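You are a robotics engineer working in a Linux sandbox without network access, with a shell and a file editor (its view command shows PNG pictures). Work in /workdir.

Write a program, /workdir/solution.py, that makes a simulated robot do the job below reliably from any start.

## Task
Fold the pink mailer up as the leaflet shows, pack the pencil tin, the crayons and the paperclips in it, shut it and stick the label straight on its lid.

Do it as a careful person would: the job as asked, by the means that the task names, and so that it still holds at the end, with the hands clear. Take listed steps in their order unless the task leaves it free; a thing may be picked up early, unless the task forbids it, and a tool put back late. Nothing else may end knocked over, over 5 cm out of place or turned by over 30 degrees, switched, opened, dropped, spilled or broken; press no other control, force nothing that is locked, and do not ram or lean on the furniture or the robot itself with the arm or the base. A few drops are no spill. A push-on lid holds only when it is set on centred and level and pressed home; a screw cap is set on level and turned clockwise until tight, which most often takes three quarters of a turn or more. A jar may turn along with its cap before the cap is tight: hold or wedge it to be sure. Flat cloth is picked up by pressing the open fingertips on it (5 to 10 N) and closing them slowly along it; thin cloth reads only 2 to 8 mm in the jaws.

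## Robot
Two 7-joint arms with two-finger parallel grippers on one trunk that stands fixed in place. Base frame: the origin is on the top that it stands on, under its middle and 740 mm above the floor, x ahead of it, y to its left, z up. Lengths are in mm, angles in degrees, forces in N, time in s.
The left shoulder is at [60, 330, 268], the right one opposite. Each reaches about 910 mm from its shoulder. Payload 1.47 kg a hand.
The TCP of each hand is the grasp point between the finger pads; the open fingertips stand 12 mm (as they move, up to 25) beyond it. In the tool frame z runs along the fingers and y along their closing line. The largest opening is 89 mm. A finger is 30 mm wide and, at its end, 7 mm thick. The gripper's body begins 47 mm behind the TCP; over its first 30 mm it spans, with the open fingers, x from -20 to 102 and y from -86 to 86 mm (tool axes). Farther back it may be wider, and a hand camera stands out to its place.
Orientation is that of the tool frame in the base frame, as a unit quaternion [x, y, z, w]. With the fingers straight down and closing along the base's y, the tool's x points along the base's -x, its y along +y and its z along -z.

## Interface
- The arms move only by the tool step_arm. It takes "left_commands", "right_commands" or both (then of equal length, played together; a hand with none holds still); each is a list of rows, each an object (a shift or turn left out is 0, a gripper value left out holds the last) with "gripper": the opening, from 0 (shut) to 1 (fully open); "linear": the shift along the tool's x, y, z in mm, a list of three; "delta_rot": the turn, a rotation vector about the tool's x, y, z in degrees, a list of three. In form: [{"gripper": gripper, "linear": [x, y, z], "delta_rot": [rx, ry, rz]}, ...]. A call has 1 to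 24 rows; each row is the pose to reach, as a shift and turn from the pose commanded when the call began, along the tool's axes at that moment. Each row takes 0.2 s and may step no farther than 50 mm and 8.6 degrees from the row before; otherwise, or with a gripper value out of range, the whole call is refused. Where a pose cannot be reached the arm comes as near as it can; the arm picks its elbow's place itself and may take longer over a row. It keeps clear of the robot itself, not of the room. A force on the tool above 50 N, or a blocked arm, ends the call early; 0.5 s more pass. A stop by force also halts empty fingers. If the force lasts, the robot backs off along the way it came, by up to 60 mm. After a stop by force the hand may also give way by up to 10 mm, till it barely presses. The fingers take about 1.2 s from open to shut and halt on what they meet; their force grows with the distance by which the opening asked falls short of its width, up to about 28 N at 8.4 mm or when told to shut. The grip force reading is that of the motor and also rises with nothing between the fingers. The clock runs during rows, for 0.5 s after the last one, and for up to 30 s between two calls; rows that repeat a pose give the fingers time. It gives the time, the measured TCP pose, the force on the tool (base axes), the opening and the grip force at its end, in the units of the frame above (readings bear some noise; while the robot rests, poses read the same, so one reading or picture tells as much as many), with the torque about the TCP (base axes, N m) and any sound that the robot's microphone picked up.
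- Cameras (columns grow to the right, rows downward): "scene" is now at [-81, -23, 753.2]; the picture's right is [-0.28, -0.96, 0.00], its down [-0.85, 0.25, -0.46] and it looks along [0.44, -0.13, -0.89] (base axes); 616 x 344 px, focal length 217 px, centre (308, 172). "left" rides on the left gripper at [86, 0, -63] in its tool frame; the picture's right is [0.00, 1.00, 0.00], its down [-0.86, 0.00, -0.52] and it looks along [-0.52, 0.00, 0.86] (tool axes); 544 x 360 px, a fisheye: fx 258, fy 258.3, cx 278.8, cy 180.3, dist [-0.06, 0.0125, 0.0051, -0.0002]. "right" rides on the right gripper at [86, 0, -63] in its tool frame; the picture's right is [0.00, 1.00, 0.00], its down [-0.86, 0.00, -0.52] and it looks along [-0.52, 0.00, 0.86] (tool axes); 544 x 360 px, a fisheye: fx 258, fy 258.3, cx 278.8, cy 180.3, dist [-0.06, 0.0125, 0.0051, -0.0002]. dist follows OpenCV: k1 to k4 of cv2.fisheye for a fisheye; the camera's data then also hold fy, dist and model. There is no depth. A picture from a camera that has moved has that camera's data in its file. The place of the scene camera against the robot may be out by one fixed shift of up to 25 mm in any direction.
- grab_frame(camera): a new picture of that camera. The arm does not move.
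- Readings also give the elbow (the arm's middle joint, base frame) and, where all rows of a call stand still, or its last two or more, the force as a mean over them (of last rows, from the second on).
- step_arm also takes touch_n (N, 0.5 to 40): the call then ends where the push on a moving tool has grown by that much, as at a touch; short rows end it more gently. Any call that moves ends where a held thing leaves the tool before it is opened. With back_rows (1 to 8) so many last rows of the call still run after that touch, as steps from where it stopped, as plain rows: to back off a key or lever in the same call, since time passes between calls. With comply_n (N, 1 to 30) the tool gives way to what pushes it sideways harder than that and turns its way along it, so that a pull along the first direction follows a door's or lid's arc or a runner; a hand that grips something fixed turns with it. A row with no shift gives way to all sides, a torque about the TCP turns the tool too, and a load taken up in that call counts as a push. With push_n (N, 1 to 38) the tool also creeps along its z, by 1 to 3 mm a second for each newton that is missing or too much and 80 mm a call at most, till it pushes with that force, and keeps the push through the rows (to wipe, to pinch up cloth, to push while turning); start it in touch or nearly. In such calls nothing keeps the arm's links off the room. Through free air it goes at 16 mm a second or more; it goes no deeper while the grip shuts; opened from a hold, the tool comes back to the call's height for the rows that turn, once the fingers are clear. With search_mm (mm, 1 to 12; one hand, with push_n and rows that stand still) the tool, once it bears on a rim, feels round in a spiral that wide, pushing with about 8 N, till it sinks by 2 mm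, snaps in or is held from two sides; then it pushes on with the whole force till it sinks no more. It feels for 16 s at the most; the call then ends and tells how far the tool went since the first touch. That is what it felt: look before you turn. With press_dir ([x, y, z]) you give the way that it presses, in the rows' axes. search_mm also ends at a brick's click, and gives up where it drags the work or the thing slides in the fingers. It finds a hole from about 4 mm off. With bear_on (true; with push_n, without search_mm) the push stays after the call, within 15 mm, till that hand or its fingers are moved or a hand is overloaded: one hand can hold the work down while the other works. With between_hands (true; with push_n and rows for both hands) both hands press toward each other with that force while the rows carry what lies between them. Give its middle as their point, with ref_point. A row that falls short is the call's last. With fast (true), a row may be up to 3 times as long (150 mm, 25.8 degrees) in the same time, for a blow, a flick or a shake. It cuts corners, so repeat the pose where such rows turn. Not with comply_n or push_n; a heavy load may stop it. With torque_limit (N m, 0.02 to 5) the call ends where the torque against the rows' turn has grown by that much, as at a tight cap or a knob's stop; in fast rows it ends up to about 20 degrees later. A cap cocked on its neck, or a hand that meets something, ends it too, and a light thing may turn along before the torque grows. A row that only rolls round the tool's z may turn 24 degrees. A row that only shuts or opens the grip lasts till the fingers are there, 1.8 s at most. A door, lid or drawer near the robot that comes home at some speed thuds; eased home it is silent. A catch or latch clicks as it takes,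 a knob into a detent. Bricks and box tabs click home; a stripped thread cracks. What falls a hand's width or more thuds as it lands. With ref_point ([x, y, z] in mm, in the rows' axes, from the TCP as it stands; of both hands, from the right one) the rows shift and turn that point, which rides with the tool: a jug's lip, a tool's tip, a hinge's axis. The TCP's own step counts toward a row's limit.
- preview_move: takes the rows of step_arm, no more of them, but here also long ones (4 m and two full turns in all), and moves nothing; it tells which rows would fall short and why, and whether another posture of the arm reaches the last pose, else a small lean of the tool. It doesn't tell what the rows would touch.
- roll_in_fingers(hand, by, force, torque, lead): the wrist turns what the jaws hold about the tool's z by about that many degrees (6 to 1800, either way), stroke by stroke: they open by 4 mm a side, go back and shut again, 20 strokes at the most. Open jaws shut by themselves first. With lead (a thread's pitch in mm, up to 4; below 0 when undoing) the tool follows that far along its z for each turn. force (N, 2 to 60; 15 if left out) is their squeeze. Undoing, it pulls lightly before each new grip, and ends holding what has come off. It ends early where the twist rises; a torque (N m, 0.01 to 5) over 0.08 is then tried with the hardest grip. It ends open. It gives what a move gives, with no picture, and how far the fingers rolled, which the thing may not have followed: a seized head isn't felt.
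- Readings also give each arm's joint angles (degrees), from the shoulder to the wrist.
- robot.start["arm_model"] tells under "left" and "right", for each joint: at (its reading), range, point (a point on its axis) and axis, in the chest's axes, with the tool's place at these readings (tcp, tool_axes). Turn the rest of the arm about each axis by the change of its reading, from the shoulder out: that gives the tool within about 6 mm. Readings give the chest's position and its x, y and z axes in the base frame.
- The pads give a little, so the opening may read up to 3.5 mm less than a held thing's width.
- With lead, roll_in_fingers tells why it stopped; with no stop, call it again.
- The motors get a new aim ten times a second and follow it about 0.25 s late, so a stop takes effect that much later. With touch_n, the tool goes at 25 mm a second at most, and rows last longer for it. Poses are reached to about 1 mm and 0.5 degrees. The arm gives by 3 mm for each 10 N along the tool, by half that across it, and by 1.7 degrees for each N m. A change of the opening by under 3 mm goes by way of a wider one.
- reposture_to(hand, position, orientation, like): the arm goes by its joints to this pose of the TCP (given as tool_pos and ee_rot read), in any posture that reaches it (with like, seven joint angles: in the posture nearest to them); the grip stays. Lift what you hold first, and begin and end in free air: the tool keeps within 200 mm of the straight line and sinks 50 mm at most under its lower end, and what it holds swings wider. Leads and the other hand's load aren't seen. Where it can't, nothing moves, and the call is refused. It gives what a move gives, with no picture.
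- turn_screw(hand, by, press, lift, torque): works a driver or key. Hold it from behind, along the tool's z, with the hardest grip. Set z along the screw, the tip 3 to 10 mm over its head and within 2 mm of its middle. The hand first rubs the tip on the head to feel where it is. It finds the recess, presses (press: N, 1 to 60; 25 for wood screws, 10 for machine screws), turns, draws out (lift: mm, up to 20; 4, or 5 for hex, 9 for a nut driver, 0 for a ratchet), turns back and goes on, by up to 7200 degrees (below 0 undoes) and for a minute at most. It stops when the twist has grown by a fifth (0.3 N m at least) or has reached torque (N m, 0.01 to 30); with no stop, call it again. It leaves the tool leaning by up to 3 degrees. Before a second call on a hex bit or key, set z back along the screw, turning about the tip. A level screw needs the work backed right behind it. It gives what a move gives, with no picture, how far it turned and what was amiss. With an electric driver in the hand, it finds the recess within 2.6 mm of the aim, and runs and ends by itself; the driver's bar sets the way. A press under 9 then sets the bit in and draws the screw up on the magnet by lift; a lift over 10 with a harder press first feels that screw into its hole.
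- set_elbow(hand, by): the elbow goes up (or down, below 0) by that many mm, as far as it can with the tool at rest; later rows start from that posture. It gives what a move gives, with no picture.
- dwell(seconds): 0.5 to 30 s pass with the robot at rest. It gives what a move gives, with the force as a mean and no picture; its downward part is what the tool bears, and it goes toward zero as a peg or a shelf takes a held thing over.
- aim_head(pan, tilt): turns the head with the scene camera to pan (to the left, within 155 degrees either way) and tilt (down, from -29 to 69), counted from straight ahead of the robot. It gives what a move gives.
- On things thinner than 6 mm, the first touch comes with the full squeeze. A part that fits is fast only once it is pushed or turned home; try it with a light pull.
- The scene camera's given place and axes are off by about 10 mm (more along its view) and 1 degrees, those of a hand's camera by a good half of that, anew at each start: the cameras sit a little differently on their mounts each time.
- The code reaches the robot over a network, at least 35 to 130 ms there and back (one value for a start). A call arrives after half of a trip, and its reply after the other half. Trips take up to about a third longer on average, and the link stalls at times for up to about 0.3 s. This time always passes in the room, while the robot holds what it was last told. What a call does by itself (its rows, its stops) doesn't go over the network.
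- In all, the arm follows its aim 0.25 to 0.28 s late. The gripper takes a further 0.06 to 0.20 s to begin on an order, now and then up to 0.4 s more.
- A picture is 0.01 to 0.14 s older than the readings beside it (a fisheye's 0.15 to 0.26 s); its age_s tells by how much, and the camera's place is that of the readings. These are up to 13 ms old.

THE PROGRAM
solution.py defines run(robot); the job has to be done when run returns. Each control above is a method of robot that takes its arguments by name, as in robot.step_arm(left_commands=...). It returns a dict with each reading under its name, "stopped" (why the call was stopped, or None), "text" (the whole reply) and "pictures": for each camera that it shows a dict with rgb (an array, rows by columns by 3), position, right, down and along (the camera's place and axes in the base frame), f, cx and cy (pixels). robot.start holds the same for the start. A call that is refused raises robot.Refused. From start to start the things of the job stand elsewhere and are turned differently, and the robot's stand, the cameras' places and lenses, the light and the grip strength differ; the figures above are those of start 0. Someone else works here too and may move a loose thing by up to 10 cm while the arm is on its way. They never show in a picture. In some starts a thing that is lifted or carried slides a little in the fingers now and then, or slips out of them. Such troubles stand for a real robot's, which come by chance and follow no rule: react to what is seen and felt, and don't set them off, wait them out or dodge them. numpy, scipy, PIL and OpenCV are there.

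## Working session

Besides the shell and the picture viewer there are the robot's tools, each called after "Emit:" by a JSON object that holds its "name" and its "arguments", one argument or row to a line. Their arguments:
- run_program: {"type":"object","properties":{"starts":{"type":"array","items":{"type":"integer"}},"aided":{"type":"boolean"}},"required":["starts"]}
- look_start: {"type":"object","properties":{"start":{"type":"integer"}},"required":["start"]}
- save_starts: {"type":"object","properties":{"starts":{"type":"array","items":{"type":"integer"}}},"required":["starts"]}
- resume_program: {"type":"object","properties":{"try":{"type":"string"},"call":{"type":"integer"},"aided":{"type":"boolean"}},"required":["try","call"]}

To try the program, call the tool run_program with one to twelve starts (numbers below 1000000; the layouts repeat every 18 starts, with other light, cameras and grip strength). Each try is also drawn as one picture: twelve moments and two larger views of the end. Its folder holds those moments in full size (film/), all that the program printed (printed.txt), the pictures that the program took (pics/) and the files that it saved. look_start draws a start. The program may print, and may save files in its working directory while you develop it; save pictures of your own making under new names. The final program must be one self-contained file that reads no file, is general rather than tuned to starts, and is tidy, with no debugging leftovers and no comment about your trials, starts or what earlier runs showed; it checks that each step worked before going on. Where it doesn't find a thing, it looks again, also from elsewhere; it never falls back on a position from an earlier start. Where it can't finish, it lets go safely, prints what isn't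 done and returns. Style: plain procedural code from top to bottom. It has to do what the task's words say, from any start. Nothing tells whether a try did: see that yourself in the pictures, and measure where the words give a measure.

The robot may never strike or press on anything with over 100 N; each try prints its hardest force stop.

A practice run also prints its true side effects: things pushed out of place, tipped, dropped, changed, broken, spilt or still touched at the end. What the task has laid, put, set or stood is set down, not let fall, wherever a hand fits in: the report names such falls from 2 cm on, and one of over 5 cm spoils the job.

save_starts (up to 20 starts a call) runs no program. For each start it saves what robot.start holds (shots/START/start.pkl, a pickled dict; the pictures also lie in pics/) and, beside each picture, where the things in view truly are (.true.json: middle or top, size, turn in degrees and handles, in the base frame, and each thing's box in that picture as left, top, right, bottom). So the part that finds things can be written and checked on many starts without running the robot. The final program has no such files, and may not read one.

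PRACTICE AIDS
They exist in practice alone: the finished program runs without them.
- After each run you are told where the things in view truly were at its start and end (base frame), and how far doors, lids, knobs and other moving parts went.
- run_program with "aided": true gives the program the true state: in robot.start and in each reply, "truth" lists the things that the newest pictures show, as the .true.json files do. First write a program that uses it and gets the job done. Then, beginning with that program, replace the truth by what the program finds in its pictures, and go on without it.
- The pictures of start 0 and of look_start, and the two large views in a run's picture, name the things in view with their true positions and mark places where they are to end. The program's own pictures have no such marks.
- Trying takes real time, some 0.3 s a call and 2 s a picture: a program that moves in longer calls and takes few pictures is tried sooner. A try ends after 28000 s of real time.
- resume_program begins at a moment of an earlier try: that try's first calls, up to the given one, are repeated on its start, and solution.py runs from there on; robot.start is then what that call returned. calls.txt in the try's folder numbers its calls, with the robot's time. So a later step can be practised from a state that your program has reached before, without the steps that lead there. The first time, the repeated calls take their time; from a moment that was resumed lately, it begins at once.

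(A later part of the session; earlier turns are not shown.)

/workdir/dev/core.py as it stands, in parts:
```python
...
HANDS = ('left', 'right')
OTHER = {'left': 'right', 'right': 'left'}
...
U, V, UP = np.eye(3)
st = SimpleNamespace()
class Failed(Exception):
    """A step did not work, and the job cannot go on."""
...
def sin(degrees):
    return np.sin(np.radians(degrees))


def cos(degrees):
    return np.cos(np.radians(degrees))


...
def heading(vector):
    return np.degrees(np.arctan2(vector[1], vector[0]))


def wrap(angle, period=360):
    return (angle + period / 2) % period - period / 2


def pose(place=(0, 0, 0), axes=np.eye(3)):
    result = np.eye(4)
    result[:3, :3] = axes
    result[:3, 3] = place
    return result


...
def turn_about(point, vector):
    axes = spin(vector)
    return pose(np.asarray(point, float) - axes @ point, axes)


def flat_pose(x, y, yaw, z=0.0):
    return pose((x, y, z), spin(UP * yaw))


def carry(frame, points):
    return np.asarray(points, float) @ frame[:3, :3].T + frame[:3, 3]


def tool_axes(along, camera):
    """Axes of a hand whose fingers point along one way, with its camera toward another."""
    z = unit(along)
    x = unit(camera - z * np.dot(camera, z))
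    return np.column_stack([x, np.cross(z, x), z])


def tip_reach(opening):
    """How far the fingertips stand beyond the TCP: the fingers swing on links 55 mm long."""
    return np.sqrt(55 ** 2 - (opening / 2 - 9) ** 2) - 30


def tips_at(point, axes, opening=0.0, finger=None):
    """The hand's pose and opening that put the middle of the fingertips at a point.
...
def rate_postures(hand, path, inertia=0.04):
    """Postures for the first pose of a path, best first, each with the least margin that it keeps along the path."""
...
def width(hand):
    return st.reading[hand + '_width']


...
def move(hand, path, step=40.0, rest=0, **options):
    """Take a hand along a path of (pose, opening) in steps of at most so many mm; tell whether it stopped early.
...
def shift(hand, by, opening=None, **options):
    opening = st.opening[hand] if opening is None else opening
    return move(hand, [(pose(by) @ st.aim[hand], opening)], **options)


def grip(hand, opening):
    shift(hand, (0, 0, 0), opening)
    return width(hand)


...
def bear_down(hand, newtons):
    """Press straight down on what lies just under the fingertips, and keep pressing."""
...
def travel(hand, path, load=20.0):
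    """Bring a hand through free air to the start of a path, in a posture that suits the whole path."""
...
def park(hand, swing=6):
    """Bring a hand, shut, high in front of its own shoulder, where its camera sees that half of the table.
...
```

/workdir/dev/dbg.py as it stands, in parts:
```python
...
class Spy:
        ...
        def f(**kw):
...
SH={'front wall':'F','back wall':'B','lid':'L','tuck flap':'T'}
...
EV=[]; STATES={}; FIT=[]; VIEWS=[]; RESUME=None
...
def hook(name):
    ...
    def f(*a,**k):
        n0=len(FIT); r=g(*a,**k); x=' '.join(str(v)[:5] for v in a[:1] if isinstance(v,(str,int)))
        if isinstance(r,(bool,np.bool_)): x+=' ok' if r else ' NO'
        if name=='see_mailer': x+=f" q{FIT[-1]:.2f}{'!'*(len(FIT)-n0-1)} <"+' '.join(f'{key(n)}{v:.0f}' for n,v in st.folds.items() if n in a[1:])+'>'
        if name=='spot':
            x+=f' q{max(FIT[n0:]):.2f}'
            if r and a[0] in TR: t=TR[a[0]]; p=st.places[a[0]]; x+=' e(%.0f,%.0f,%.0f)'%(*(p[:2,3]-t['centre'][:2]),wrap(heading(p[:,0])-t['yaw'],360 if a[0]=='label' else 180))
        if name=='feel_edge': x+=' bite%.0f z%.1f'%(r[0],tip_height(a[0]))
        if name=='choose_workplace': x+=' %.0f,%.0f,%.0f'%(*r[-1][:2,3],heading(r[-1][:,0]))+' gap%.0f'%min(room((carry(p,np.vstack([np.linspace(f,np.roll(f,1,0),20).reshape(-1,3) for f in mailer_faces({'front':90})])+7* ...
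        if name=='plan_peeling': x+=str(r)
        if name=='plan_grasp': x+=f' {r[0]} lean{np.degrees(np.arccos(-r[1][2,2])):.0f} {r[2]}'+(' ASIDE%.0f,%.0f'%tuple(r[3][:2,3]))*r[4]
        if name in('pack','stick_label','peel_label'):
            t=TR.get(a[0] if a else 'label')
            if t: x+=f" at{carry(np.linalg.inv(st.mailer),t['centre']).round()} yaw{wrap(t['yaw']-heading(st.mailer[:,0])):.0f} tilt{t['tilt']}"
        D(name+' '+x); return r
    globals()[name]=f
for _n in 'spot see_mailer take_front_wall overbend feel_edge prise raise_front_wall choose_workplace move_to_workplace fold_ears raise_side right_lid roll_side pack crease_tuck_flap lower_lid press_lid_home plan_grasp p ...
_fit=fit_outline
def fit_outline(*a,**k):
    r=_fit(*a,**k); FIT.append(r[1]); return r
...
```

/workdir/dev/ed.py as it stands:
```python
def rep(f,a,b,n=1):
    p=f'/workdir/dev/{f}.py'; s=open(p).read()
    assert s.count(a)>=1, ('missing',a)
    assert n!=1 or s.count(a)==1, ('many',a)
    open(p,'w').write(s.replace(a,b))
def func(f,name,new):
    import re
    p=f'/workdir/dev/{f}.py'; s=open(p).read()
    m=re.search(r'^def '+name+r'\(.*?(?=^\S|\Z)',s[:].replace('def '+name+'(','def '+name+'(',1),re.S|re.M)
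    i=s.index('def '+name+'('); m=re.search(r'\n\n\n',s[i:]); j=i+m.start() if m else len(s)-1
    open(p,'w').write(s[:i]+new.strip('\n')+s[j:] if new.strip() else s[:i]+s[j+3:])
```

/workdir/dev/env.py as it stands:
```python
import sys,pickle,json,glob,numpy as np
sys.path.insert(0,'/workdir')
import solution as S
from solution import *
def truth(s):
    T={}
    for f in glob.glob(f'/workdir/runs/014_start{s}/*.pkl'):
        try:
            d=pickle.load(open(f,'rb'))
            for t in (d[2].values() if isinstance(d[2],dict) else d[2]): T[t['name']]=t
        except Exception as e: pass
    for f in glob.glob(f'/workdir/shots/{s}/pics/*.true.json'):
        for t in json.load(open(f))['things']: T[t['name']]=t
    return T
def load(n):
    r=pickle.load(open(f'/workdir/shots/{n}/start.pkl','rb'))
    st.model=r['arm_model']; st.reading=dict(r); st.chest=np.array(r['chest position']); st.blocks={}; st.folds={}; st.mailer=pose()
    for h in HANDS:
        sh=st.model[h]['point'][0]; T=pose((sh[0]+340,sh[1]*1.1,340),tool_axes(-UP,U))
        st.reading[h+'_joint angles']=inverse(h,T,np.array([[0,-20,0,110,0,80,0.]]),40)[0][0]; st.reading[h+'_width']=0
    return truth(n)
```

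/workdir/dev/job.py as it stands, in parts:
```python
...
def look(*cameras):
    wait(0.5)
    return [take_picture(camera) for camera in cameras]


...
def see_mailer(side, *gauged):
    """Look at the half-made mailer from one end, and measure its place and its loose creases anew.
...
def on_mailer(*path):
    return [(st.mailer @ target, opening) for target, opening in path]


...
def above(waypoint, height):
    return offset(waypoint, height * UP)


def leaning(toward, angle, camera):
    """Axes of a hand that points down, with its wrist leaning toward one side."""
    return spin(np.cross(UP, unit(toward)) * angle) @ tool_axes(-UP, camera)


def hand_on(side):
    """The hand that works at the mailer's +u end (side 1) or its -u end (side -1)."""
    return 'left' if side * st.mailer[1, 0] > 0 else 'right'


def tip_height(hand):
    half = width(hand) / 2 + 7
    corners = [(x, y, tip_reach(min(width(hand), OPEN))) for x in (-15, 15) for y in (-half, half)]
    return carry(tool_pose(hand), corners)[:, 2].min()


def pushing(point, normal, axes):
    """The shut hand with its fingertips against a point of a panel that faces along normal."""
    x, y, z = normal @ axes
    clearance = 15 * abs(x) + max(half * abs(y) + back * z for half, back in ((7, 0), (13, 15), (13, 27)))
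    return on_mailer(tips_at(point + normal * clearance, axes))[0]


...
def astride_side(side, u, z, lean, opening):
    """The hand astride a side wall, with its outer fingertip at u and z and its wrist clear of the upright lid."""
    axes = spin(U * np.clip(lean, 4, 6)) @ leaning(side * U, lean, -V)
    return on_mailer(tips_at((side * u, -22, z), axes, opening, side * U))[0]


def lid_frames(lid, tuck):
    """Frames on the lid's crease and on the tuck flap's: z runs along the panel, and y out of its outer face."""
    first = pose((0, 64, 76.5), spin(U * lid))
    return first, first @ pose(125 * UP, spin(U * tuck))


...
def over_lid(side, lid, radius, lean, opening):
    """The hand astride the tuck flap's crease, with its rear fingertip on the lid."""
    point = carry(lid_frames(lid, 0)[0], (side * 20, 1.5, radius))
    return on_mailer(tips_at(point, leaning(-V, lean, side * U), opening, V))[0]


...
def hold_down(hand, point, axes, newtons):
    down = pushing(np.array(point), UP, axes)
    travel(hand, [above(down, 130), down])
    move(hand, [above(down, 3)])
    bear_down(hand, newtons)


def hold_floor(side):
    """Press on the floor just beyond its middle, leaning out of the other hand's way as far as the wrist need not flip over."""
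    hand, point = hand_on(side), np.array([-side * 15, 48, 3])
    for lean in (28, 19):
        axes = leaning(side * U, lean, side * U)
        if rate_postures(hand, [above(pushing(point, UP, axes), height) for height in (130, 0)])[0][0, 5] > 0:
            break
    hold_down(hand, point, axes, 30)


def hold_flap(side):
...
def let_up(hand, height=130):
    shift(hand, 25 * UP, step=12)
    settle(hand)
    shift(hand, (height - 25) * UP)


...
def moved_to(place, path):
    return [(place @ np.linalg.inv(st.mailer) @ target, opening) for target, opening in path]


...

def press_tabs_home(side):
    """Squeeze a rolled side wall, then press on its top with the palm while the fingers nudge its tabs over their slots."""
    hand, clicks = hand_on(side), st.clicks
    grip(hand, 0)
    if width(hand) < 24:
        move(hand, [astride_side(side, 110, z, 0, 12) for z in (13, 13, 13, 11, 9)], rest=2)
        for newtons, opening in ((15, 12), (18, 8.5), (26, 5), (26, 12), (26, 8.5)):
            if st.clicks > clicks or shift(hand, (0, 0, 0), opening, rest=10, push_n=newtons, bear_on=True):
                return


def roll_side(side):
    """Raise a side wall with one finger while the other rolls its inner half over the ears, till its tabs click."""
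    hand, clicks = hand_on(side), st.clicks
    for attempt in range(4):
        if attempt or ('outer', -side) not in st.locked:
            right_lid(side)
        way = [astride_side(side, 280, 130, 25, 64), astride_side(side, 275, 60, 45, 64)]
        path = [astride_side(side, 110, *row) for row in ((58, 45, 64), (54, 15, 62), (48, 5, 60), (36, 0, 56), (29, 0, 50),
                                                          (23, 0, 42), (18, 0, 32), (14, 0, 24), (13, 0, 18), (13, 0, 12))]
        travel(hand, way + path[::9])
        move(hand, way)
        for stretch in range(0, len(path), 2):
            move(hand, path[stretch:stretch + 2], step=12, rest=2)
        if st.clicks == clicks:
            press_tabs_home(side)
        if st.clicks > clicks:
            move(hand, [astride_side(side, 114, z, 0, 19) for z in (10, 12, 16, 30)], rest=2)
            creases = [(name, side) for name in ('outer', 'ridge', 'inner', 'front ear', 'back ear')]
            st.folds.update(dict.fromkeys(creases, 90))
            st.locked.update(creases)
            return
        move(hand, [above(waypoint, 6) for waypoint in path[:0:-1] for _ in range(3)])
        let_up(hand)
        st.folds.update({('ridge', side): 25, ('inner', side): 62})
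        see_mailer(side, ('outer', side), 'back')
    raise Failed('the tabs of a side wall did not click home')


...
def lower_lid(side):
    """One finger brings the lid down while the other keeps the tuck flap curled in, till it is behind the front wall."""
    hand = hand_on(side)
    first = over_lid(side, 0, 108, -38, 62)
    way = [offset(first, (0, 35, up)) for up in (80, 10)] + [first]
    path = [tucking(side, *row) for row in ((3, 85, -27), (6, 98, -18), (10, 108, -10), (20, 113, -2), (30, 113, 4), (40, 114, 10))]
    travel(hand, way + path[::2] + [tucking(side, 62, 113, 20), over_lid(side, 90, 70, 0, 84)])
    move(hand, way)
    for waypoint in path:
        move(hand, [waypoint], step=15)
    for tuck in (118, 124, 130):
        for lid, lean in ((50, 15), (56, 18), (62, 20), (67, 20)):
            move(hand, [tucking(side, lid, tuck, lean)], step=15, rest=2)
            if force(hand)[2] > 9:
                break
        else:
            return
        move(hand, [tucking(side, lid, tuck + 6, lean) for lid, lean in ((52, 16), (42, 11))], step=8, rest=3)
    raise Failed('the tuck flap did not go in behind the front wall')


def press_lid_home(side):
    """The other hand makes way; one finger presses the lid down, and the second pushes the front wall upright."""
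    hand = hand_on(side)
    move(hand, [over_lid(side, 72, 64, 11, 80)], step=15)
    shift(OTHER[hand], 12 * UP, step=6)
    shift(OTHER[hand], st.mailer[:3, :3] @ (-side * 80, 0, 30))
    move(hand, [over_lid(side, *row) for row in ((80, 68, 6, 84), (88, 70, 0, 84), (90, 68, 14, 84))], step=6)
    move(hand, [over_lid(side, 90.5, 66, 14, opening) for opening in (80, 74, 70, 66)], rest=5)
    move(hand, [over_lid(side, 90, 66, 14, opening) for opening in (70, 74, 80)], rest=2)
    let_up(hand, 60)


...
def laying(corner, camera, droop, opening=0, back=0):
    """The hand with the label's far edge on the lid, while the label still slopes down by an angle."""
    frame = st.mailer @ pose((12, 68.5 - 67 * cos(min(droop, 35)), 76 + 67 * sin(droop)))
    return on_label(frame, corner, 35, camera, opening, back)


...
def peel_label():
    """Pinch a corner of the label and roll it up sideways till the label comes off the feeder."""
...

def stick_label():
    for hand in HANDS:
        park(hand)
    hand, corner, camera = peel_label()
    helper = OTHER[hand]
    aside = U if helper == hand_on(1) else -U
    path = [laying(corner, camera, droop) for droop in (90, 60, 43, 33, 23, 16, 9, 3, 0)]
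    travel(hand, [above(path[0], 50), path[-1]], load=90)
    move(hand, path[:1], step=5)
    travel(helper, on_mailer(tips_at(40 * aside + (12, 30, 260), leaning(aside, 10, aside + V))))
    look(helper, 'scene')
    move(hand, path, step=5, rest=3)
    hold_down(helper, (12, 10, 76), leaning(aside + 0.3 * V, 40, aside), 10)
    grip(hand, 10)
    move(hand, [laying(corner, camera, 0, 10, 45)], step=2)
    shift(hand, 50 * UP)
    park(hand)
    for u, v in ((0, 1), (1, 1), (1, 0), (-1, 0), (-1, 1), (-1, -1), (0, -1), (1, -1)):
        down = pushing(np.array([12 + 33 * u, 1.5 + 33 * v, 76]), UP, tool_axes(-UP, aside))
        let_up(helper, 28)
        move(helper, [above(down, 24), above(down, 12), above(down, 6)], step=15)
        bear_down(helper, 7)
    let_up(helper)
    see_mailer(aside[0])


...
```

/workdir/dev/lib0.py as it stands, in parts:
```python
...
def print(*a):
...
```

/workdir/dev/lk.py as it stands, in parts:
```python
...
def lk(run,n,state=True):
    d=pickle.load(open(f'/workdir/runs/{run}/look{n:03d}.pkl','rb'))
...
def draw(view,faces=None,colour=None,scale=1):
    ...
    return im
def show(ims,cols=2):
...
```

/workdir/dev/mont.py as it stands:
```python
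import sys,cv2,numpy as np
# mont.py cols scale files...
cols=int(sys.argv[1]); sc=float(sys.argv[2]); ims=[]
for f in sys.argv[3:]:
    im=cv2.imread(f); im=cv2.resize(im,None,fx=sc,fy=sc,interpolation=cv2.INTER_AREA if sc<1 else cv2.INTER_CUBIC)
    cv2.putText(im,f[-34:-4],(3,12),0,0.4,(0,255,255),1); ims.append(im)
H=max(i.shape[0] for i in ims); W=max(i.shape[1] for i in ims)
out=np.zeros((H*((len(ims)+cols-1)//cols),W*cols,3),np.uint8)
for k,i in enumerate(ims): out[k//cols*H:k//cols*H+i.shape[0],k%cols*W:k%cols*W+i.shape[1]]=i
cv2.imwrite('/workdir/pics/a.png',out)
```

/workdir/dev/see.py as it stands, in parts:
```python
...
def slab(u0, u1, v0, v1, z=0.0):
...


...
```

```bash
cd /workdir && sed -n 33,48p runs/063_start71/out.txt | cut -c1-130; python dev/lg.py 063_start71 232 247 | cut -c1-130; echo; python dev/lg.py 063_start60 228 244 | cut -c1-130
```

```text
#192 379s feel_edge right bite9 z-2.3 d(3,1,-0.3)  L[4.5,-0.2,1.2] R[-4.7,-0.2,-0.2]
#194 384s prise right ok d(2,1,-0.2) B84 -t10 -i8 
#197 394s overbend right d(2,1,-0.3) -fe90 -o90 -t28 -i20 L[1.4,-0.2,0.6] R[-1.6,0.2,1.5]
#204 402s see_mailer -1 q0.82 <-o54> d(-1,1,-0.5) -fe87 -t13 -i9 
#204 402s raise_side -1 d(-1,1,-0.5)  
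#208 413s overbend right d(-1,1,-0.5) B90 
#209 414s right_lid -1 d(-1,1,-0.5)  
  #214 STOP stopped in row 20 (right hand): the held thing left the tool; the commanded pose is now the measured one
  #221 EXTRA {'heard': 'click, click'}
#222 444s roll_side -1 d(0,1,-0.5) B87 -fe90 -be90 -t80 -i99 
  #234 STOP stopped in row 3 (left hand): the held thing left the tool; the commanded pose is now the measured one
  #248 STOP stopped (left hand): the held thing left the tool; the commanded pose is now the measured one
  #248 posture left [-13.  -0.  -3. 110.  13.  85.  39.] got [52.4, -31.7, -52.4, 123.2, -9.8, 79.2, 32.5]
#254 503s see_mailer 1 q0.78 <b87 +o19> d(-0,2,-0.2) z4 tilt4 -t85 -i95 +be85 +o46 +t0 +i73 
#257 513s overbend left d(-0,2,-0.2) z4 tilt4  R[-0.1,-0.0,-0.8]
#258 514s right_lid 1 d(-0,2,-0.2) z4 tilt4  
232 step 463 L tip[89.2,-23.1,23.4] w42 F[-0.7,0.1,0.7]  +i134  
233 step 464 L tip[97.1,-24.3,15.1] w24 F[-1.8,-0.1,4.3]  +i130 +o90 +t35  
234 step 465 L tip[99.8,-24.1,14.2] w18 F[3.5,-0.3,0.9]  +i129 +t42 stopped in row 3 (left hand): the held t 
235 step 467 L tip[103.2,-22.2,13.2] w15 F[0.1,-0.5,1.6]  +i125 +t49  
236 step 468 L tip[104.2,-22.0,12.9] w9 F[1.4,-1.3,0.2]  +i122 +t57  
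237 step 470 L tip[103.4,-21.9,11.7] w13 F[2.2,1.7,8.1]  +t54  
238 step 473 L tip[103.1,-23.9,10.1] w13 F[2.6,2.6,14.3] push_n +i115 +t61  
239 step 476 L tip[104.0,-24.0,10.2] w11 F[4.0,2.8,18.0] push_n   
240 step 479 L tip[104.4,-24.5,10.1] w10 F[6.5,4.6,26.6] push_n +i117 +t63  
241 step 482 L tip[102.4,-26.8,8.3] w13 F[3.4,2.3,25.1] push_n +i109 +t70  
242 step 485 L tip[103.2,-27.0,8.2] w11 F[3.8,0.7,26.3] push_n   
243 step 491 L tip[81.1,-20.9,43.5] w62 F[4.4,-0.4,-5.5]  +i96 +o85 +t37  
244 step 493 L tip[81.6,-21.1,56.4] w68 F[4.3,-0.1,-7.4]  +i108 +o83 +t16  
245 step 494 L tip[82.2,-21.0,83.4] w71 F[2.5,-1.3,-10.4]  +i113 -t83 +o81 +t7  
246 step 496 L tip[81.1,-20.0,191.4] w69 F[-4.5,-1.9,-12.3]  +i115 -i96 -t84 +fe87 +t4 +o46 +be85  
247 step 497 L tip[81.1,-20.3,192.1] w69 F[-4.2,-1.1,-12.3]  +i119 +t0  

228 repo 428 L tip[250.5,-23.1,143.1] w64 F[0.7,-0.2,0.6]    
229 step 430 L tip[252.6,-24.4,80.8] w64 F[0.3,0.5,-0.2]    
230 step 434 L tip[80.3,-22.4,62.9] w62 F[-0.0,-0.5,1.2]  +i93 +t11 +fe90 +o90  
231 step 436 L tip[82.4,-21.8,35.9] w56 F[-0.4,-0.0,1.1]  +i123 +t10  
232 step 437 L tip[89.7,-20.6,22.9] w42 F[-0.7,-0.5,1.3]  +i139  
233 step 438 L tip[97.7,-21.8,15.1] w25 F[-1.6,0.6,2.9]  +i132 +t32  
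234 step 440 L tip[104.0,-21.2,12.5] w15 F[-3.1,0.1,-0.0]  +i126 +t49  
235 step 441 L tip[105.0,-21.3,12.4] w9 F[-1.3,-0.5,-0.0]  +i123 +t56  
236 step 443 L tip[103.8,-22.0,11.5] w13 F[-0.7,1.0,4.6]  +i122  
237 step 446 L tip[103.9,-24.2,9.1] w13 F[-0.1,2.7,13.6] push_n +i108 +t69  
238 step 448 L tip[104.4,-24.4,9.0] w11 F[1.8,3.3,18.6] push_n   
239 step 452 L tip[104.1,-25.1,8.8] w11 F[3.6,6.3,26.8] push_n +i110  
240 step 454 L tip[103.3,-27.0,8.1] w12 F[1.1,2.0,25.5] push_n   
241 step 457 L tip[104.0,-27.2,8.0] w11 F[2.6,1.7,26.1] push_n   
242 step 462 L tip[80.7,-21.7,45.8] w60 F[1.4,0.5,-0.8]  +i84 +t42 +o88  
243 step 464 L tip[80.8,-22.1,58.0] w62 F[1.2,0.1,-0.7]  +i75 +t40  
244 step 465 L tip[81.3,-22.6,83.0] w62 F[0.4,0.7,-0.5]    
```

```bash
cd /workdir && cat > dev/rolls.py <<'E'
"""python dev/rolls.py runprefix : the palm pushes of each roll"""
import sys,pickle,glob,numpy as np
sys.path.insert(0,'/workdir'); import solution as S
from scipy.spatial.transform import Rotation as R
for d in sorted(sum((glob.glob(f'/workdir/runs/{a}*') for a in sys.argv[1:]),[])):
    L=pickle.load(open(d+'/log.pkl','rb')); EV,ST=pickle.load(open(d+'/ev.pkl','rb')); A={}; out=''; prev=0
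    for n,name,kw,r in L:
        A.update({S.SH[t['name'][12:]]:t['now'] for t in r.get('truth',[]) if t['name'][12:] in S.SH})
        for h in S.HANDS:
            if h+'_commands' in kw and n>150:
                M=[e for e in EV if e['n']<=n][-1]['mailer']; w=r[h+'_width']
                tip=S.carry(np.linalg.inv(M)@S.pose(r[h+'_tool_pos'],R.from_quat(r[h+'_ee_rot']).as_matrix()),(0,0,S.tip_reach(min(w,89))))
                ck='click' in r.get('heard','')
                if ck or ('push_n' in kw and 'comply_n' not in kw):
                    s='-+'[int(tip[0]>0)]
                    if n>prev+1: out+=f"\n{d[-7:]} #{n}{s} B{A['B']:.0f} F{A['F']:.0f}"
                    prev=n; out+=f" |z{tip[2]:.1f} w{w:.0f} F{r.get(h+'_mean force',r[h+'_contact_force'])[2]:.0f} t{A[s+'t']:.0f} i{A[s+'i']:.0f}"+'*'*ck
    print(out[1:])
E
python dev/rolls.py 062 063 | cut -c1-175
```

```text
start14 #225+ B90 F90 |z9.8 w12 F2 t20 i99*
start14 #241- B90 F90 |z6.2 w12 F15 t91 i89*
start37 #242+ B90 F90 |z9.8 w12 F2 t21 i98*
start37 #259- B90 F90 |z17.7 w18 F15 t75 i96 |z11.9 w10 F13 t82 i98* |z6.3 w9 F18 t89 i92
start38 #218+ B90 F90 |z6.1 w14 F14 t9 i92*
start38 #235- B90 F90 |z6.0 w13 F15 t91 i88*
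start41 #242+ B90 F90 |z6.4 w13 F14 t12 i92*
start41 #258- B90 F90 |z7.8 w13 F15 t69 i108 |z7.9 w12 F18 t69 i109 |z7.7 w9 F26 t70 i110 |z5.9 w12 F25 t89 i92*
start42 #217- B89 F90 |z6.5 w14 F14 t84 i95*
start42 #232+ B89 F90 |z9.1 w13 F0 t81 i98*
start45 #278- B89 F90 |z12.9 w15 F-0 t13 i96*
start45 #296+ B89 F90 |z6.2 w12 F15 t91 i89*
start46 #246- B89 F90 |z9.5 w13 F1 t22 i98*
start46 #263+ B89 F90 |z8.5 w13 F14 t60 i116 |z8.2 w10 F18 t65 i114 |z8.0 w10 F26 t70 i110 |z6.2 w12 F25 t89 i91*
start48 #224- B89 F90 |z6.6 w13 F14 t10 i94*
start48 #241+ B89 F90 |z6.2 w12 F14 t90 i90*
start49 #250- B90 F90 |z6.4 w13 F14 t11 i93*
start49 #267+ B90 F90 |z8.2 w14 F13 t70 i106 |z8.2 w12 F18 t70 i108 |z7.0 w10 F26 t81 i99*
start52 #244+ B89 F90 |z6.5 w12 F14 t8 i96*
start52 #260- B89 F90 |z10.1 w13 F6 t57 i121 |z10.5 w10 F1 t58 i121 |z10.8 w10 F-0 t59 i120 |z11.9 w13 F4 t60 i120 |z12.9 w11 F-3 t59 i121
start52 #324- B89 F90 |z8.3 w13 F14 t-3 i108 |z8.0 w12 F18 t-3 i109 |z8.0 w10 F26 t-3 i110 |z7.9 w13 F26 t-3 i110 |z7.7 w11 F26 t-3 i110
start52 #356- B89 F90 |z8.3 w13 F14 t69 i107 |z8.2 w12 F18 t69 i108 |z7.9 w11 F26 t69 i109 |z7.9 w13 F26 t69 i110 |z7.8 w11 F26 t69 i109
start53 #225- B88 F90 |z8.1 w14 F13 t29 i107 |z8.2 w13 F18 t29 i107 |z8.0 w12 F26 t29 i109 |z7.6 w13 F26 t29 i108 |z7.6 w11 F26 t29 i109
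start53 #256- B88 F88 |z9.9 w13 F2 t80 i99*
start53 #295+ B88 F88 |z8.9 w11 F1 t80 i99*
_start7 #239- B90 F90 |z13.7 w9 F4 t11 i99*
_start7 #258+ B90 F90 |z8.0 w12 F14 t69 i108 |z7.8 w11 F18 t69 i109 |z7.8 w10 F26 t70 i110 |z6.2 w12 F25 t87 i93*
start54 #221+ B89 F90 |z19.2 w16 F16 t14 i100 |z18.1 w9 F18 t14 i109 |z16.8 w10 F26 t14 i100*
start54 #241- B89 F90 |z9.0 w12 F14 t69 i108 |z8.8 w11 F18 t69 i109 |z8.7 w11 F27 t69 i110 |z6.5 w12 F25 t87 i94*
start55 #260+ B89 F90 |z9.4 w12 F1 t8 i99*
start55 #275- B89 F90 |z9.7 w12 F1 t80 i99*
start60 #221- B89 F90 |z9.4 w12 F2 t80 i99*
start60 #237+ B89 F90 |z9.1 w13 F14 t69 i108 |z9.0 w11 F19 t69 i109 |z8.8 w11 F27 t69 i110 |z8.1 w12 F26 t70 i109 |z8.0 w11 F26 t69 i110
start60 #268+ B89 F90 |z9.2 w13 F14 t70 i107 |z9.2 w12 F18 t69 i108 |z9.0 w11 F26 t69 i109 |z8.0 w13 F26 t70 i109 |z8.0 w11 F26 t70 i109
start60 #324+ B89 F89 |z6.5 w12 F14 t6 i135 |z6.4 w10 F18 t6 i135 |z6.0 w7 F27 t6 i132 |z5.2 w14 F26 t6 i131 |z6.2 w9 F26 t6 i131
start63 #281- B90 F90 |z19.6 w17 F16 t74 i99 |z18.0 w10 F18 t78 i102 |z17.3 w10 F26 t80 i100*
start63 #300+ B88 F91 |z8.3 w13 F13 t67 i110 |z7.7 w11 F18 t69 i110 |z7.3 w9 F26 t69 i111 |z4.8 w12 F25 t87 i94*
start64 #244- B90 F90 |z9.5 w12 F1 t80 i99*
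start64 #260+ B90 F90 |z9.6 w14 F14 t65 i111 |z9.5 w11 F18 t67 i112 |z9.5 w10 F26 t67 i113 |z6.7 w13 F24 t86 i94*
start65 #217- B90 F90 |z9.5 w12 F2 t11 i99*
start65 #232+ B90 F90 |z9.2 w12 F2 t80 i99*
start66 #230- B89 F90 |z10.0 w12 F1 t80 i99*
start66 #246+ B89 F90 |z9.3 w14 F14 t70 i106 |z9.1 w11 F19 t69 i109 |z9.0 w9 F27 t70 i110 |z6.8 w13 F25 t86 i94*
start67 #283- B90 F90 |z9.7 w13 F2 t22 i99*
start67 #299+ B90 F90 |z10.1 w13 F14 t63 i114 |z9.7 w11 F18 t67 i112 |z9.4 w10 F26 t67 i113 |z6.8 w13 F25 t86 i94*
start70 #272+ B89 F90 |z9.7 w12 F3 t80 i99*
start70 #311- B89 F89 |z10.0 w12 F0 t81 i99*
start71 #221- B89 F90 |z9.6 w12 F2 t80 i99*
start71 #238+ B88 F90 |z10.1 w13 F14 t61 i115 |z10.2 w11 F18 t63 i116 |z10.1 w10 F27 t63 i117 |z8.3 w13 F25 t70 i109 |z8.2 w11 F26 t70 i109
start71 #293+ B88 F89 |z6.5 w12 F14 t44 i137 |z6.4 w9 F18 t45 i136 |z6.1 w8 F26 t47 i135 |z5.0 w14 F26 t48 i134 |z6.0 w9 F26 t48 i134
start71 #323+ B88 F89 |z6.4 w12 F14 t43 i138 |z6.0 w9 F18 t45 i137 |z5.8 w6 F27 t47 i134 |z5.3 w14 F27 t48 i134 |z5.8 w9 F26 t48 i134
```

```bash
cd /workdir && python - <<'E'
import sys; sys.path.insert(0,'dev')
from ed import *
rep('rolls',"""t{A[s+'t']:.0f} i{A[s+'i']:.0f}"+'*'*ck""","""o{A[s+'o']:.1f} t{A[s+'t']:.1f} u{108-75*S.sin(A[s+'o']-90)-7*S.sin(A[s+'o']-90+A[s+'t'])-76*S.sin(A[s+'o']-90+A[s+'t']+A[s+'i']):.1f}"+'*'*ck""")
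rep('rolls',"""B{A['B']:.0f} F{A['F']:.0f}""","""fe{A[s+'fe']:.1f} be{A[s+'be']:.1f}""")
E
python dev/rolls.py 062_start41 062_start46 062_start49 062_start7 063_start54 063_start60 063_start64 063_start66 063_start71 | cut -c6-215 | grep -v "t[0-4]\?[0-9]\.[0-9] u"
```

```text
41 #258- fe89.6 be89.6 |z7.8 w13 F15 o89.9 t69.3 u97.3 |z7.9 w12 F18 o89.9 t69.4 u99.2 |z7.7 w9 F26 o90.0 t70.1 u101.6 |z5.9 w12 F25 o90.3 t88.8 u101.4*
46 #263+ fe89.7 be89.7 |z8.5 w13 F14 o90.1 t60.1 u97.3 |z8.2 w10 F18 o90.1 t65.4 u100.7 |z8.0 w10 F26 o90.0 t69.8 u101.4 |z6.2 w12 F25 o90.2 t89.0 u101.4*
49 #267+ fe89.6 be89.6 |z8.2 w14 F13 o89.7 t70.1 u96.1 |z8.2 w12 F18 o89.8 t69.5 u98.3 |z7.0 w10 F26 o89.7 t81.2 u101.5*
t7 #258+ fe89.6 be89.6 |z8.0 w12 F14 o89.8 t69.4 u98.0 |z7.8 w11 F18 o89.9 t69.3 u99.7 |z7.8 w10 F26 o90.0 t70.0 u101.4 |z6.2 w12 F25 o90.3 t87.4 u101.4*
54 #241- fe89.6 be89.6 |z9.0 w12 F14 o89.8 t69.4 u98.1 |z8.8 w11 F18 o89.9 t69.4 u99.3 |z8.7 w11 F27 o90.0 t69.2 u100.3 |z6.5 w12 F25 o89.7 t86.8 u101.5*
60 #221- fe89.6 be89.6 |z9.4 w12 F2 o89.7 t80.4 u100.2*
60 #237+ fe89.6 be89.6 |z9.1 w13 F14 o89.8 t69.4 u97.7 |z9.0 w11 F19 o89.9 t69.4 u99.5 |z8.8 w11 F27 o89.9 t69.2 u99.9 |z8.1 w12 F26 o89.9 t69.6 u100.0 |z8.0 w11 F26 o89.9 t69.3 u99.9
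60 #268+ fe89.6 be89.6 |z9.2 w13 F14 o89.8 t69.5 u97.1 |z9.2 w12 F18 o89.8 t69.4 u98.1 |z9.0 w11 F26 o89.9 t69.4 u99.3 |z8.0 w13 F26 o89.9 t69.8 u99.3 |z8.0 w11 F26 o89.9 t69.8 u99.3
64 #244- fe89.6 be89.6 |z9.5 w12 F1 o89.7 t80.3 u100.3*
64 #260+ fe89.6 be89.6 |z9.6 w14 F14 o89.9 t65.2 u96.9 |z9.5 w11 F18 o90.0 t66.8 u99.8 |z9.5 w10 F26 o90.1 t67.3 u101.5 |z6.7 w13 F24 o89.7 t86.2 u101.4*
66 #230- fe89.6 be89.6 |z10.0 w12 F1 o89.7 t80.5 u100.3*
66 #246+ fe89.6 be89.7 |z9.3 w14 F14 o89.9 t69.6 u96.3 |z9.1 w11 F19 o89.9 t69.3 u99.6 |z9.0 w9 F27 o90.0 t70.2 u101.5 |z6.8 w13 F25 o90.0 t86.1 u101.5*
71 #221- fe89.6 be89.6 |z9.6 w12 F2 o89.7 t80.3 u100.3*
71 #238+ fe89.7 be89.7 |z10.1 w13 F14 o90.0 t61.4 u97.1 |z10.2 w11 F18 o90.1 t62.6 u99.8 |z10.1 w10 F27 o90.2 t63.0 u101.5 |z8.3 w13 F25 o89.9 t69.6 u99.6 |z8.2 w11 F26 o89.9 t69.5 u99.6
```

```bash
cd /workdir && python - <<'E'
import sys; sys.path.insert(0,'dev')
from ed import *
func('job','press_tabs_home','''
def press_tabs_home(side):
    """Squeeze a rolled side wall till its tabs are over their slots; then press on its top with the palm and ease the grip."""
    hand, clicks = hand_on(side), st.clicks
    grip(hand, 0)
    if width(hand) < 24:
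        move(hand, [astride_side(side, 110, z, 0, 12) for z in (13, 13, 13, 11, 9)], rest=2)
        for newtons, opening in [(22, 12)] + 3 * [(5, 0), (28, 0), (28, 8), (28, 12)]:
            if st.clicks > clicks:
                return
            shift(hand, (0, 0, 0), opening, rest=10, push_n=newtons, bear_on=True)
            if 'blocked' in (st.reading['stopped'] or ''):
                return
''')
rep('job','''        way = [astride_side(side, 280, 130, 25, 64), astride_side(side, 275, 60, 45, 64)]
''','''        way = [astride_side(side, 280, 130, 25, 64), astride_side(side, 275, 60, 45, 64)]
        way += [astride_side(side, u, z, 45, 64) for u, z in ((200, 22), (165, 25), (135, 45)) if attempt]
''')
rep('job','''            move(hand, path[stretch:stretch + 2], step=12, rest=2)
        if st.clicks == clicks:
            press_tabs_home(side)
''','''            if move(hand, path[stretch:stretch + 2], step=12, rest=2):
                break
        if st.clicks == clicks and tip_height(hand) < 25:
            press_tabs_home(side)
''')
rep('job','''        move(hand, [above(waypoint, 6) for waypoint in path[:0:-1] for _ in range(3)])
        let_up(hand)
        st.folds.update({('ridge', side): 25, ('inner', side): 62})
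''','''        grip(hand, max(width(hand) + 4, 24))
        shift(hand, 70 * UP, step=6)
        let_up(hand)
        st.folds.update({('ridge', side): 35, ('inner', side): 70})
''')
func('job','hold_floor','''
def hold_floor(side):
    """Press on the floor just beyond its middle, leaning out of the other hand's way: more so if the wrist must flip over."""
    hand, point = hand_on(side), np.array([-side * 15, 52, 3])
    for outward in (side * U, side * U + 0.2 * V):
        axes = leaning(outward, 28, outward)
        if rate_postures(hand, [above(pushing(point, UP, axes), height) for height in (130, 0)])[0][0, 5] > 0:
            break
    hold_down(hand, point, axes, 30)
''')
func('job','tucking','''
def tucking(side, lid, tuck, lean, reach=45):
    """The same, with its front fingertip on the tuck flap, so far from the crease."""
    first, second = lid_frames(lid, tuck)
    _, depth, radius = carry(np.linalg.inv(first) @ second, (0, 1.5, reach))
    opening = (1.5 - depth) / cos(lid - lean)
    return over_lid(side, lid, radius - opening * sin(lid - lean), lean, opening)
''')
rep('job','''        for lid, lean in ((50, 15), (56, 18), (62, 20), (67, 20)):
            move(hand, [tucking(side, lid, tuck, lean)], step=15, rest=2)
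''','''        for row in ((50, tuck, 15), (56, tuck, 18), (62, tuck, 20), (67, tuck, 18, 40), (73, tuck - 3, 13, 28), (78, 110, 8, 16)):
            move(hand, [tucking(side, *row)], step=15, rest=2)
''')
rep('job','''    move(hand, [over_lid(side, 72, 64, 11, 80)], step=15)
''','''    move(hand, [over_lid(side, 78, 68, 4, 80)], step=15)
''')
rep('job',"((80, 68, 6, 84), (88, 70, 0, 84), (90, 68, 14, 84))","((88, 70, 0, 84), (90, 68, 14, 84))")
E
./b core see job dbg; python - <<'E'
import sys; sys.path.insert(0,'/workdir/dev')
from env import *
load(0); np.set_printoptions(precision=1,suppress=True)
for T,o in [tucking(1,*r) for r in ((56,118,18),(62,118,20),(67,118,18,40),(73,115,13,28),(78,110,8,16))]+[over_lid(1,78,68,4,80)]:
    print(round(o),carry(T,[(0,s*o/2,tip_reach(o)) for s in (1,-1)])[:,1:].ravel())
E
s=66; n=$(grep "press_lid_home" runs/063_start$s/out.txt | head -1 | sed -E 's/#([0-9]+).*/\1/'); python dev/lg.py 063_start$s $((n-11)) $((n+3)) | cut -c1-140
```

```text
23:45:34
53 [-45.8 101.8   4.8 118.2]
56 [-47.9  90.2   5.2 109.5]
57 [-49.1  85.4   5.3 103. ]
55 [-53.1  85.1   0.5  97.5]
50 [-57.5  86.4  -8.2  93.4]
80 [-82.   86.5  -2.2  92.1]
408 step 766 R tip[-18.6,-20.8,101.7] w64 F[2.8,3.0,2.4]    
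409 step 768 R tip[-19.2,-23.9,95.1] w59 F[0.7,-3.0,6.2]  L63 stopped in row 3 (right hand): the held  
410 step 769 R tip[-19.3,-22.7,92.7] w62 F[1.4,-4.8,4.9]  L65  
411 step 770 R tip[-19.8,-33.0,90.3] w80 F[0.4,2.0,2.7]  T104 L69  
412 step 771 L tip[99.2,-29.0,91.4] w0 F[0.1,-0.2,0.7]    
413 step 772 L tip[179.3,-30.0,123.6] w0 F[-0.5,0.0,-0.5]  -i97 B91  
414 step 774 R tip[-19.8,-44.8,68.2] w85 F[-0.9,1.1,3.3]  T92 L88  
415 step 776 R tip[-20.5,-32.4,67.8] w66 F[-0.3,-0.6,1.8]  L91 T89 stopped in row 8 (right hand): the held  
416 step 778 R tip[-19.5,-33.6,69.7] w66 F[0.2,-0.1,0.1]    
417 step 780 R tip[-20.1,-40.4,68.3] w80 F[0.2,-0.0,0.0]    
418 step 781 R tip[-20.3,-40.9,92.5] w80 F[-0.4,0.0,-1.1]    
419 step 782 R tip[-18.2,-41.4,128.7] w80 F[-0.3,0.6,-0.1]    
420 step 782 R tip[0.3,-40.8,145.3] w30 F[0.2,0.5,0.6]    
421 step 784 R tip[0.7,-40.6,79.6] w0 F[0.3,0.3,-0.3]    
422 step 787 R tip[0.7,-40.8,73.5] w0 F[-1.4,0.7,6.2] push_n comply_n   
```

```bash
cd /workdir && cat > /tmp/t.py <<'E'
import sys,time,glob; sys.path.insert(0,'/workdir/dev')
from lk import *
import os; os.chdir('/tmp'); ims=[]
for d in sorted(glob.glob('/workdir/runs/063*')):
  run=d.split('/')[-1]; EV=pickle.load(open(d+'/ev.pkl','rb'))[0]
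  if not EV[-1]['tag'].startswith('stick'): continue
  n=sorted(int(f[-7:-4]) for f in glob.glob(d+'/look*.pkl'))[-2]
  views=lk(run,n)
  def model(nb):
      return {'white':[carry(st.mailer@flat_pose(*nb[:3],143)@turn_about(-17*V,-U*nb[3]),slab(-50,50,-50,50))]}
  g=np.array([12,13.6,0,20.])
  nb,sh=fit_outline(views,model,g,(15,15,10,10))
  nb2,sh2=fit_outline(views,model,g+(12,-10,8,0),(15,15,10,10))
  t=lk.d['truth']['label']
  print(run,[e['tag'][13:] for e in EV if 'plan_peel' in e['tag']],'q%.2f'%sh,nb.round(1),nb2.round(1),carry(np.linalg.inv(st.mailer),t['centre']).round(),round(wrap(t['yaw']-heading(st.mailer[:,0]))),t['tilt'],EV[-1]['tag'][12:])
  if len(ims)<4: ims+=[draw(views[0],model(nb)['white']),draw(views[1],model(nb)['white'],scale=3)[250:610,650:1194]]
show(ims)
E
python /tmp/t.py
```

```text
063_start54 ["('left', 1, 24, 1)"] q0.89 [10.2 11.   3.2 49.2] [10.4 10.8  3.7 49.2] [ 10.   1. 127.] 6 51  at[10.  1. 76.] yaw1 tilt2
063_start55 ["('left', 1, 24, -1)"] q0.91 [11.   9.1  4.4 49.1] [11.1  9.1  4.6 49. ] [ 11.   1. 128.] 7 50  at[12. -0. 76.] yaw2 tilt2
063_start63 ["('left', 1, 24, 1)"] q0.85 [11.  10.6  4.  49.5] [11.2 10.6  4.4 49.4] [ 13.   2. 127.] 7 51  at[15.  1. 76.] yaw0 tilt2
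063_start64 ["('left', 1, 24, 1)"] q0.78 [10.2 11.9  2.  49.3] [10.5 11.9  2.6 49.4] [ 13.   3. 127.] 5 50  at[13.  3. 76.] yaw-1 tilt2
063_start66 ["('left', 1, 24, 1)"] q0.67 [ 8.4 10.6  1.1 47.8] [ 9.8 10.9  3.9 49.5] [ 10.   3. 128.] 6 51  at[ 9.  1. 76.] yaw-0 tilt2
063_start67 ["('left', 1, 24, 1)"] q0.76 [12.  11.2  1.4 48.3] [12.3 11.3  2.1 48.8] [ 14.   3. 127.] 6 50  at[12.  3. 76.] yaw-0 tilt2
063_start70 ["('left', -1, 24, 1)"] q0.60 [11.5 12.3 -5.5 50.5] [11.5 12.2 -5.3 50.3] [ 14.   3. 127.] -6 51  at[14.  3. 76.] yaw-0 tilt2
```

View /workdir/pics/a.png

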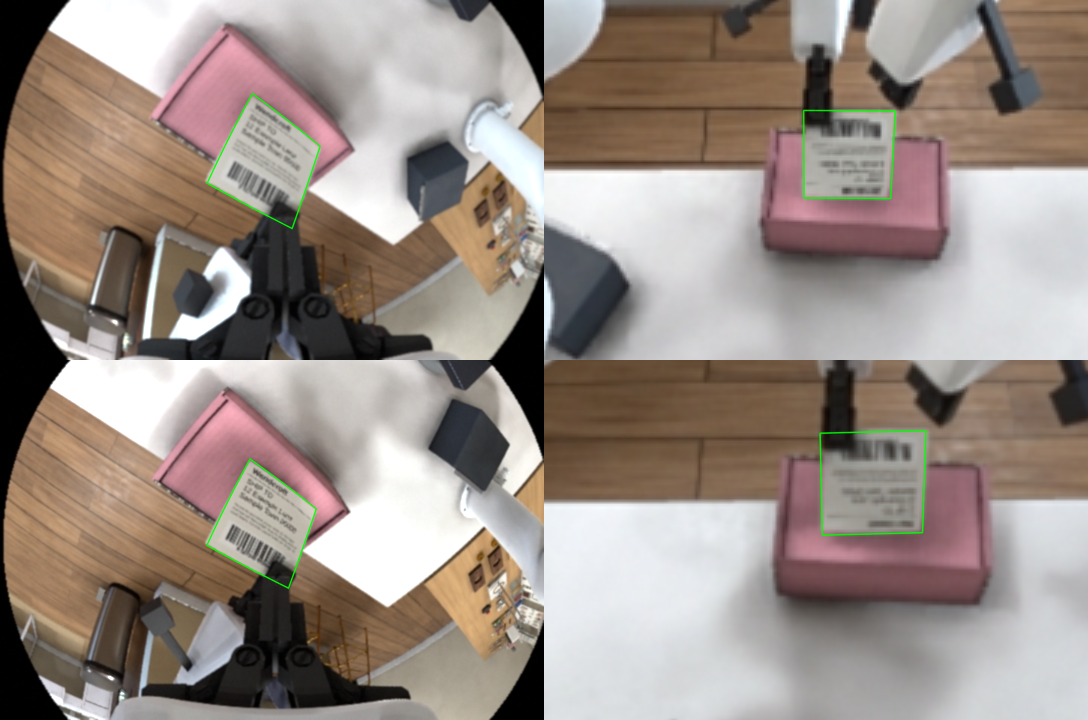

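```bash
cd /workdir && python - <<'E'
import sys; sys.path.insert(0,'dev')
from ed import *
func('job','stick_label','''
def see_label(side, height, droop):
    """Look for the label at a height over the mailer; give its u, v and yaw, or None."""
    def model(numbers):
        frame = st.mailer @ flat_pose(*numbers[:3], height) @ turn_about(-17 * V, -U * numbers[3])
        return {'white': [carry(frame, slab(-50, 50, -50, 50))]}

    for turn in (1, 0):
        travel(hand_on(side), on_mailer(tips_at((12 + side * 40, 30, 260), leaning(side * U, 10, side * U + turn * V))))
        numbers, share = fit_outline(look(hand_on(side), 'scene'), model, (12, 7, 0, droop), (15, 15, 10, 1 + droop / 5), (24, 14, 8, 4, 3))
        if share > 0.35:
            return numbers[:3]
    return None


def lay_label():
    """Bring the label over the lid, see how it hangs and lay it down; the other hand holds it there while the first lets go.

    Gives the end of the mailer at which that other hand works.
    """
    for _ in range(3):
        for hand in HANDS:
            park(hand)
        hand, corner, camera = peel_label()
        side = -1 if hand == hand_on(1) else 1
        path = [laying(corner, camera, droop) for droop in (90, 60, 43, 33, 23, 16, 9, 3, 0)] + [laying(corner, camera, 0, 10, 45)]
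        travel(hand, [above(path[0], 50), path[-2]], load=90)
        move(hand, path[:1], step=5)
        hanging = see_label(side, 143, 50)
        if hanging is not None:
            due = np.array([11, 11, 3.5 * corner])
            slid = flat_pose(*(hanging - np.clip(hanging - due, -3, 3))) @ np.linalg.inv(flat_pose(*due))
            path = moved_to(st.mailer @ np.linalg.inv(slid), path)
            move(hand, path[:-1], step=5, rest=3)
            hold_down(OTHER[hand], (12, 10, 76), leaning(side * U + 0.3 * V, 40, side * U), 10)
            grip(hand, 10)
            move(hand, path[-1:], step=2)
            shift(hand, 50 * UP)
            park(hand)
            return side
    raise Failed('the label did not stay in the fingers')


def stick_label():
    side = lay_label()
    hand = hand_on(side)
    for u, v in ((0, 1), (1, 1), (1, 0), (-1, 0), (-1, 1), (-1, -1), (0, -1), (1, -1)):
        down = pushing(np.array([12 + 33 * u, 1.5 + 33 * v, 76]), UP, tool_axes(-UP, side * U))
        let_up(hand, 28)
        move(hand, [above(down, 24), above(down, 12), above(down, 6)], step=15)
        bear_down(hand, 7)
    let_up(hand)
    see_mailer(side)
    stuck = see_label(side, 77, 0)
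    if stuck is None or any(abs(stuck) > (45, 15, 8)):
        raise Failed('the label does not lie straight on the lid')
''')
rep('dbg',"        if name=='plan_peeling'","        if name=='see_label': x+=' q%.2f %s'%(FIT[-1],None if r is None else r.round(1))\n        if name=='plan_peeling'")
rep('dbg',"plan_peeling peel_label","plan_peeling see_label peel_label")
E
./b core see job dbg; ls shots/15/pics
```

```text
23:46:02
000_left.json
000_left.png
000_left.true.json
000_right.json
000_right.png
000_right.true.json
000_scene.json
000_scene.png
000_scene.true.json
```

Emit:
{"name": "look_start", "arguments": {
  "start": 33
}}

```text
time: 0.0
left_tool_pos: [390.0, 37.1, 327.5]
left_ee_rot: [0.0, 1.0, 0.0, 0.0]
left_contact_force: [0.5, 0.0, -1.0]
left_wrist_torque: [0.02, 0.01, 0.0]
left_width: 88.8
left_grip_force: 0.2
left_joint angles: [32.1, -7.6, 8.8, 108.8, 1.2, 78.7, -139.4]
left_elbow: [67.5, 316.5, 565.9]
right_tool_pos: [404.1, -324.2, 289.7]
right_ee_rot: [0.0, 1.0, 0.0, 0.0]
right_contact_force: [-0.8, 0.3, 0.3]
right_wrist_torque: [-0.01, 0.0, -0.03]
right_width: 88.7
right_grip_force: 0.1
right_joint angles: [-89.4, -69.3, 52.0, 126.6, 49.6, 104.6, 131.3]
right_elbow: [98.9, -64.6, 400.4]
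chest position: [-0.2, 0.0, 268.0]
chest axes: [[1.0, 0.0, 0.0], [0.0, 1.0, 0.0], [0.0, 0.0, 1.0]]
head pan, tilt: [-16.2, 68.5]
pictures: runs/064_start33/pics/000_scene.png, runs/064_start33/pics/000_right.png, runs/064_start33/pics/000_left.png
```

```bash
cd /workdir && python dev/mont.py 2 1.2 runs/064_start33/pics/000_scene.png runs/064_start33/pics/000_right.png runs/064_start33/pics/000_left.png shots/15/pics/000_scene.png; ls -d runs/*start15 runs/*start33 runs/*start51 2>/dev/null
```

```text
runs/003_start15
runs/004_start15
runs/064_start33
```

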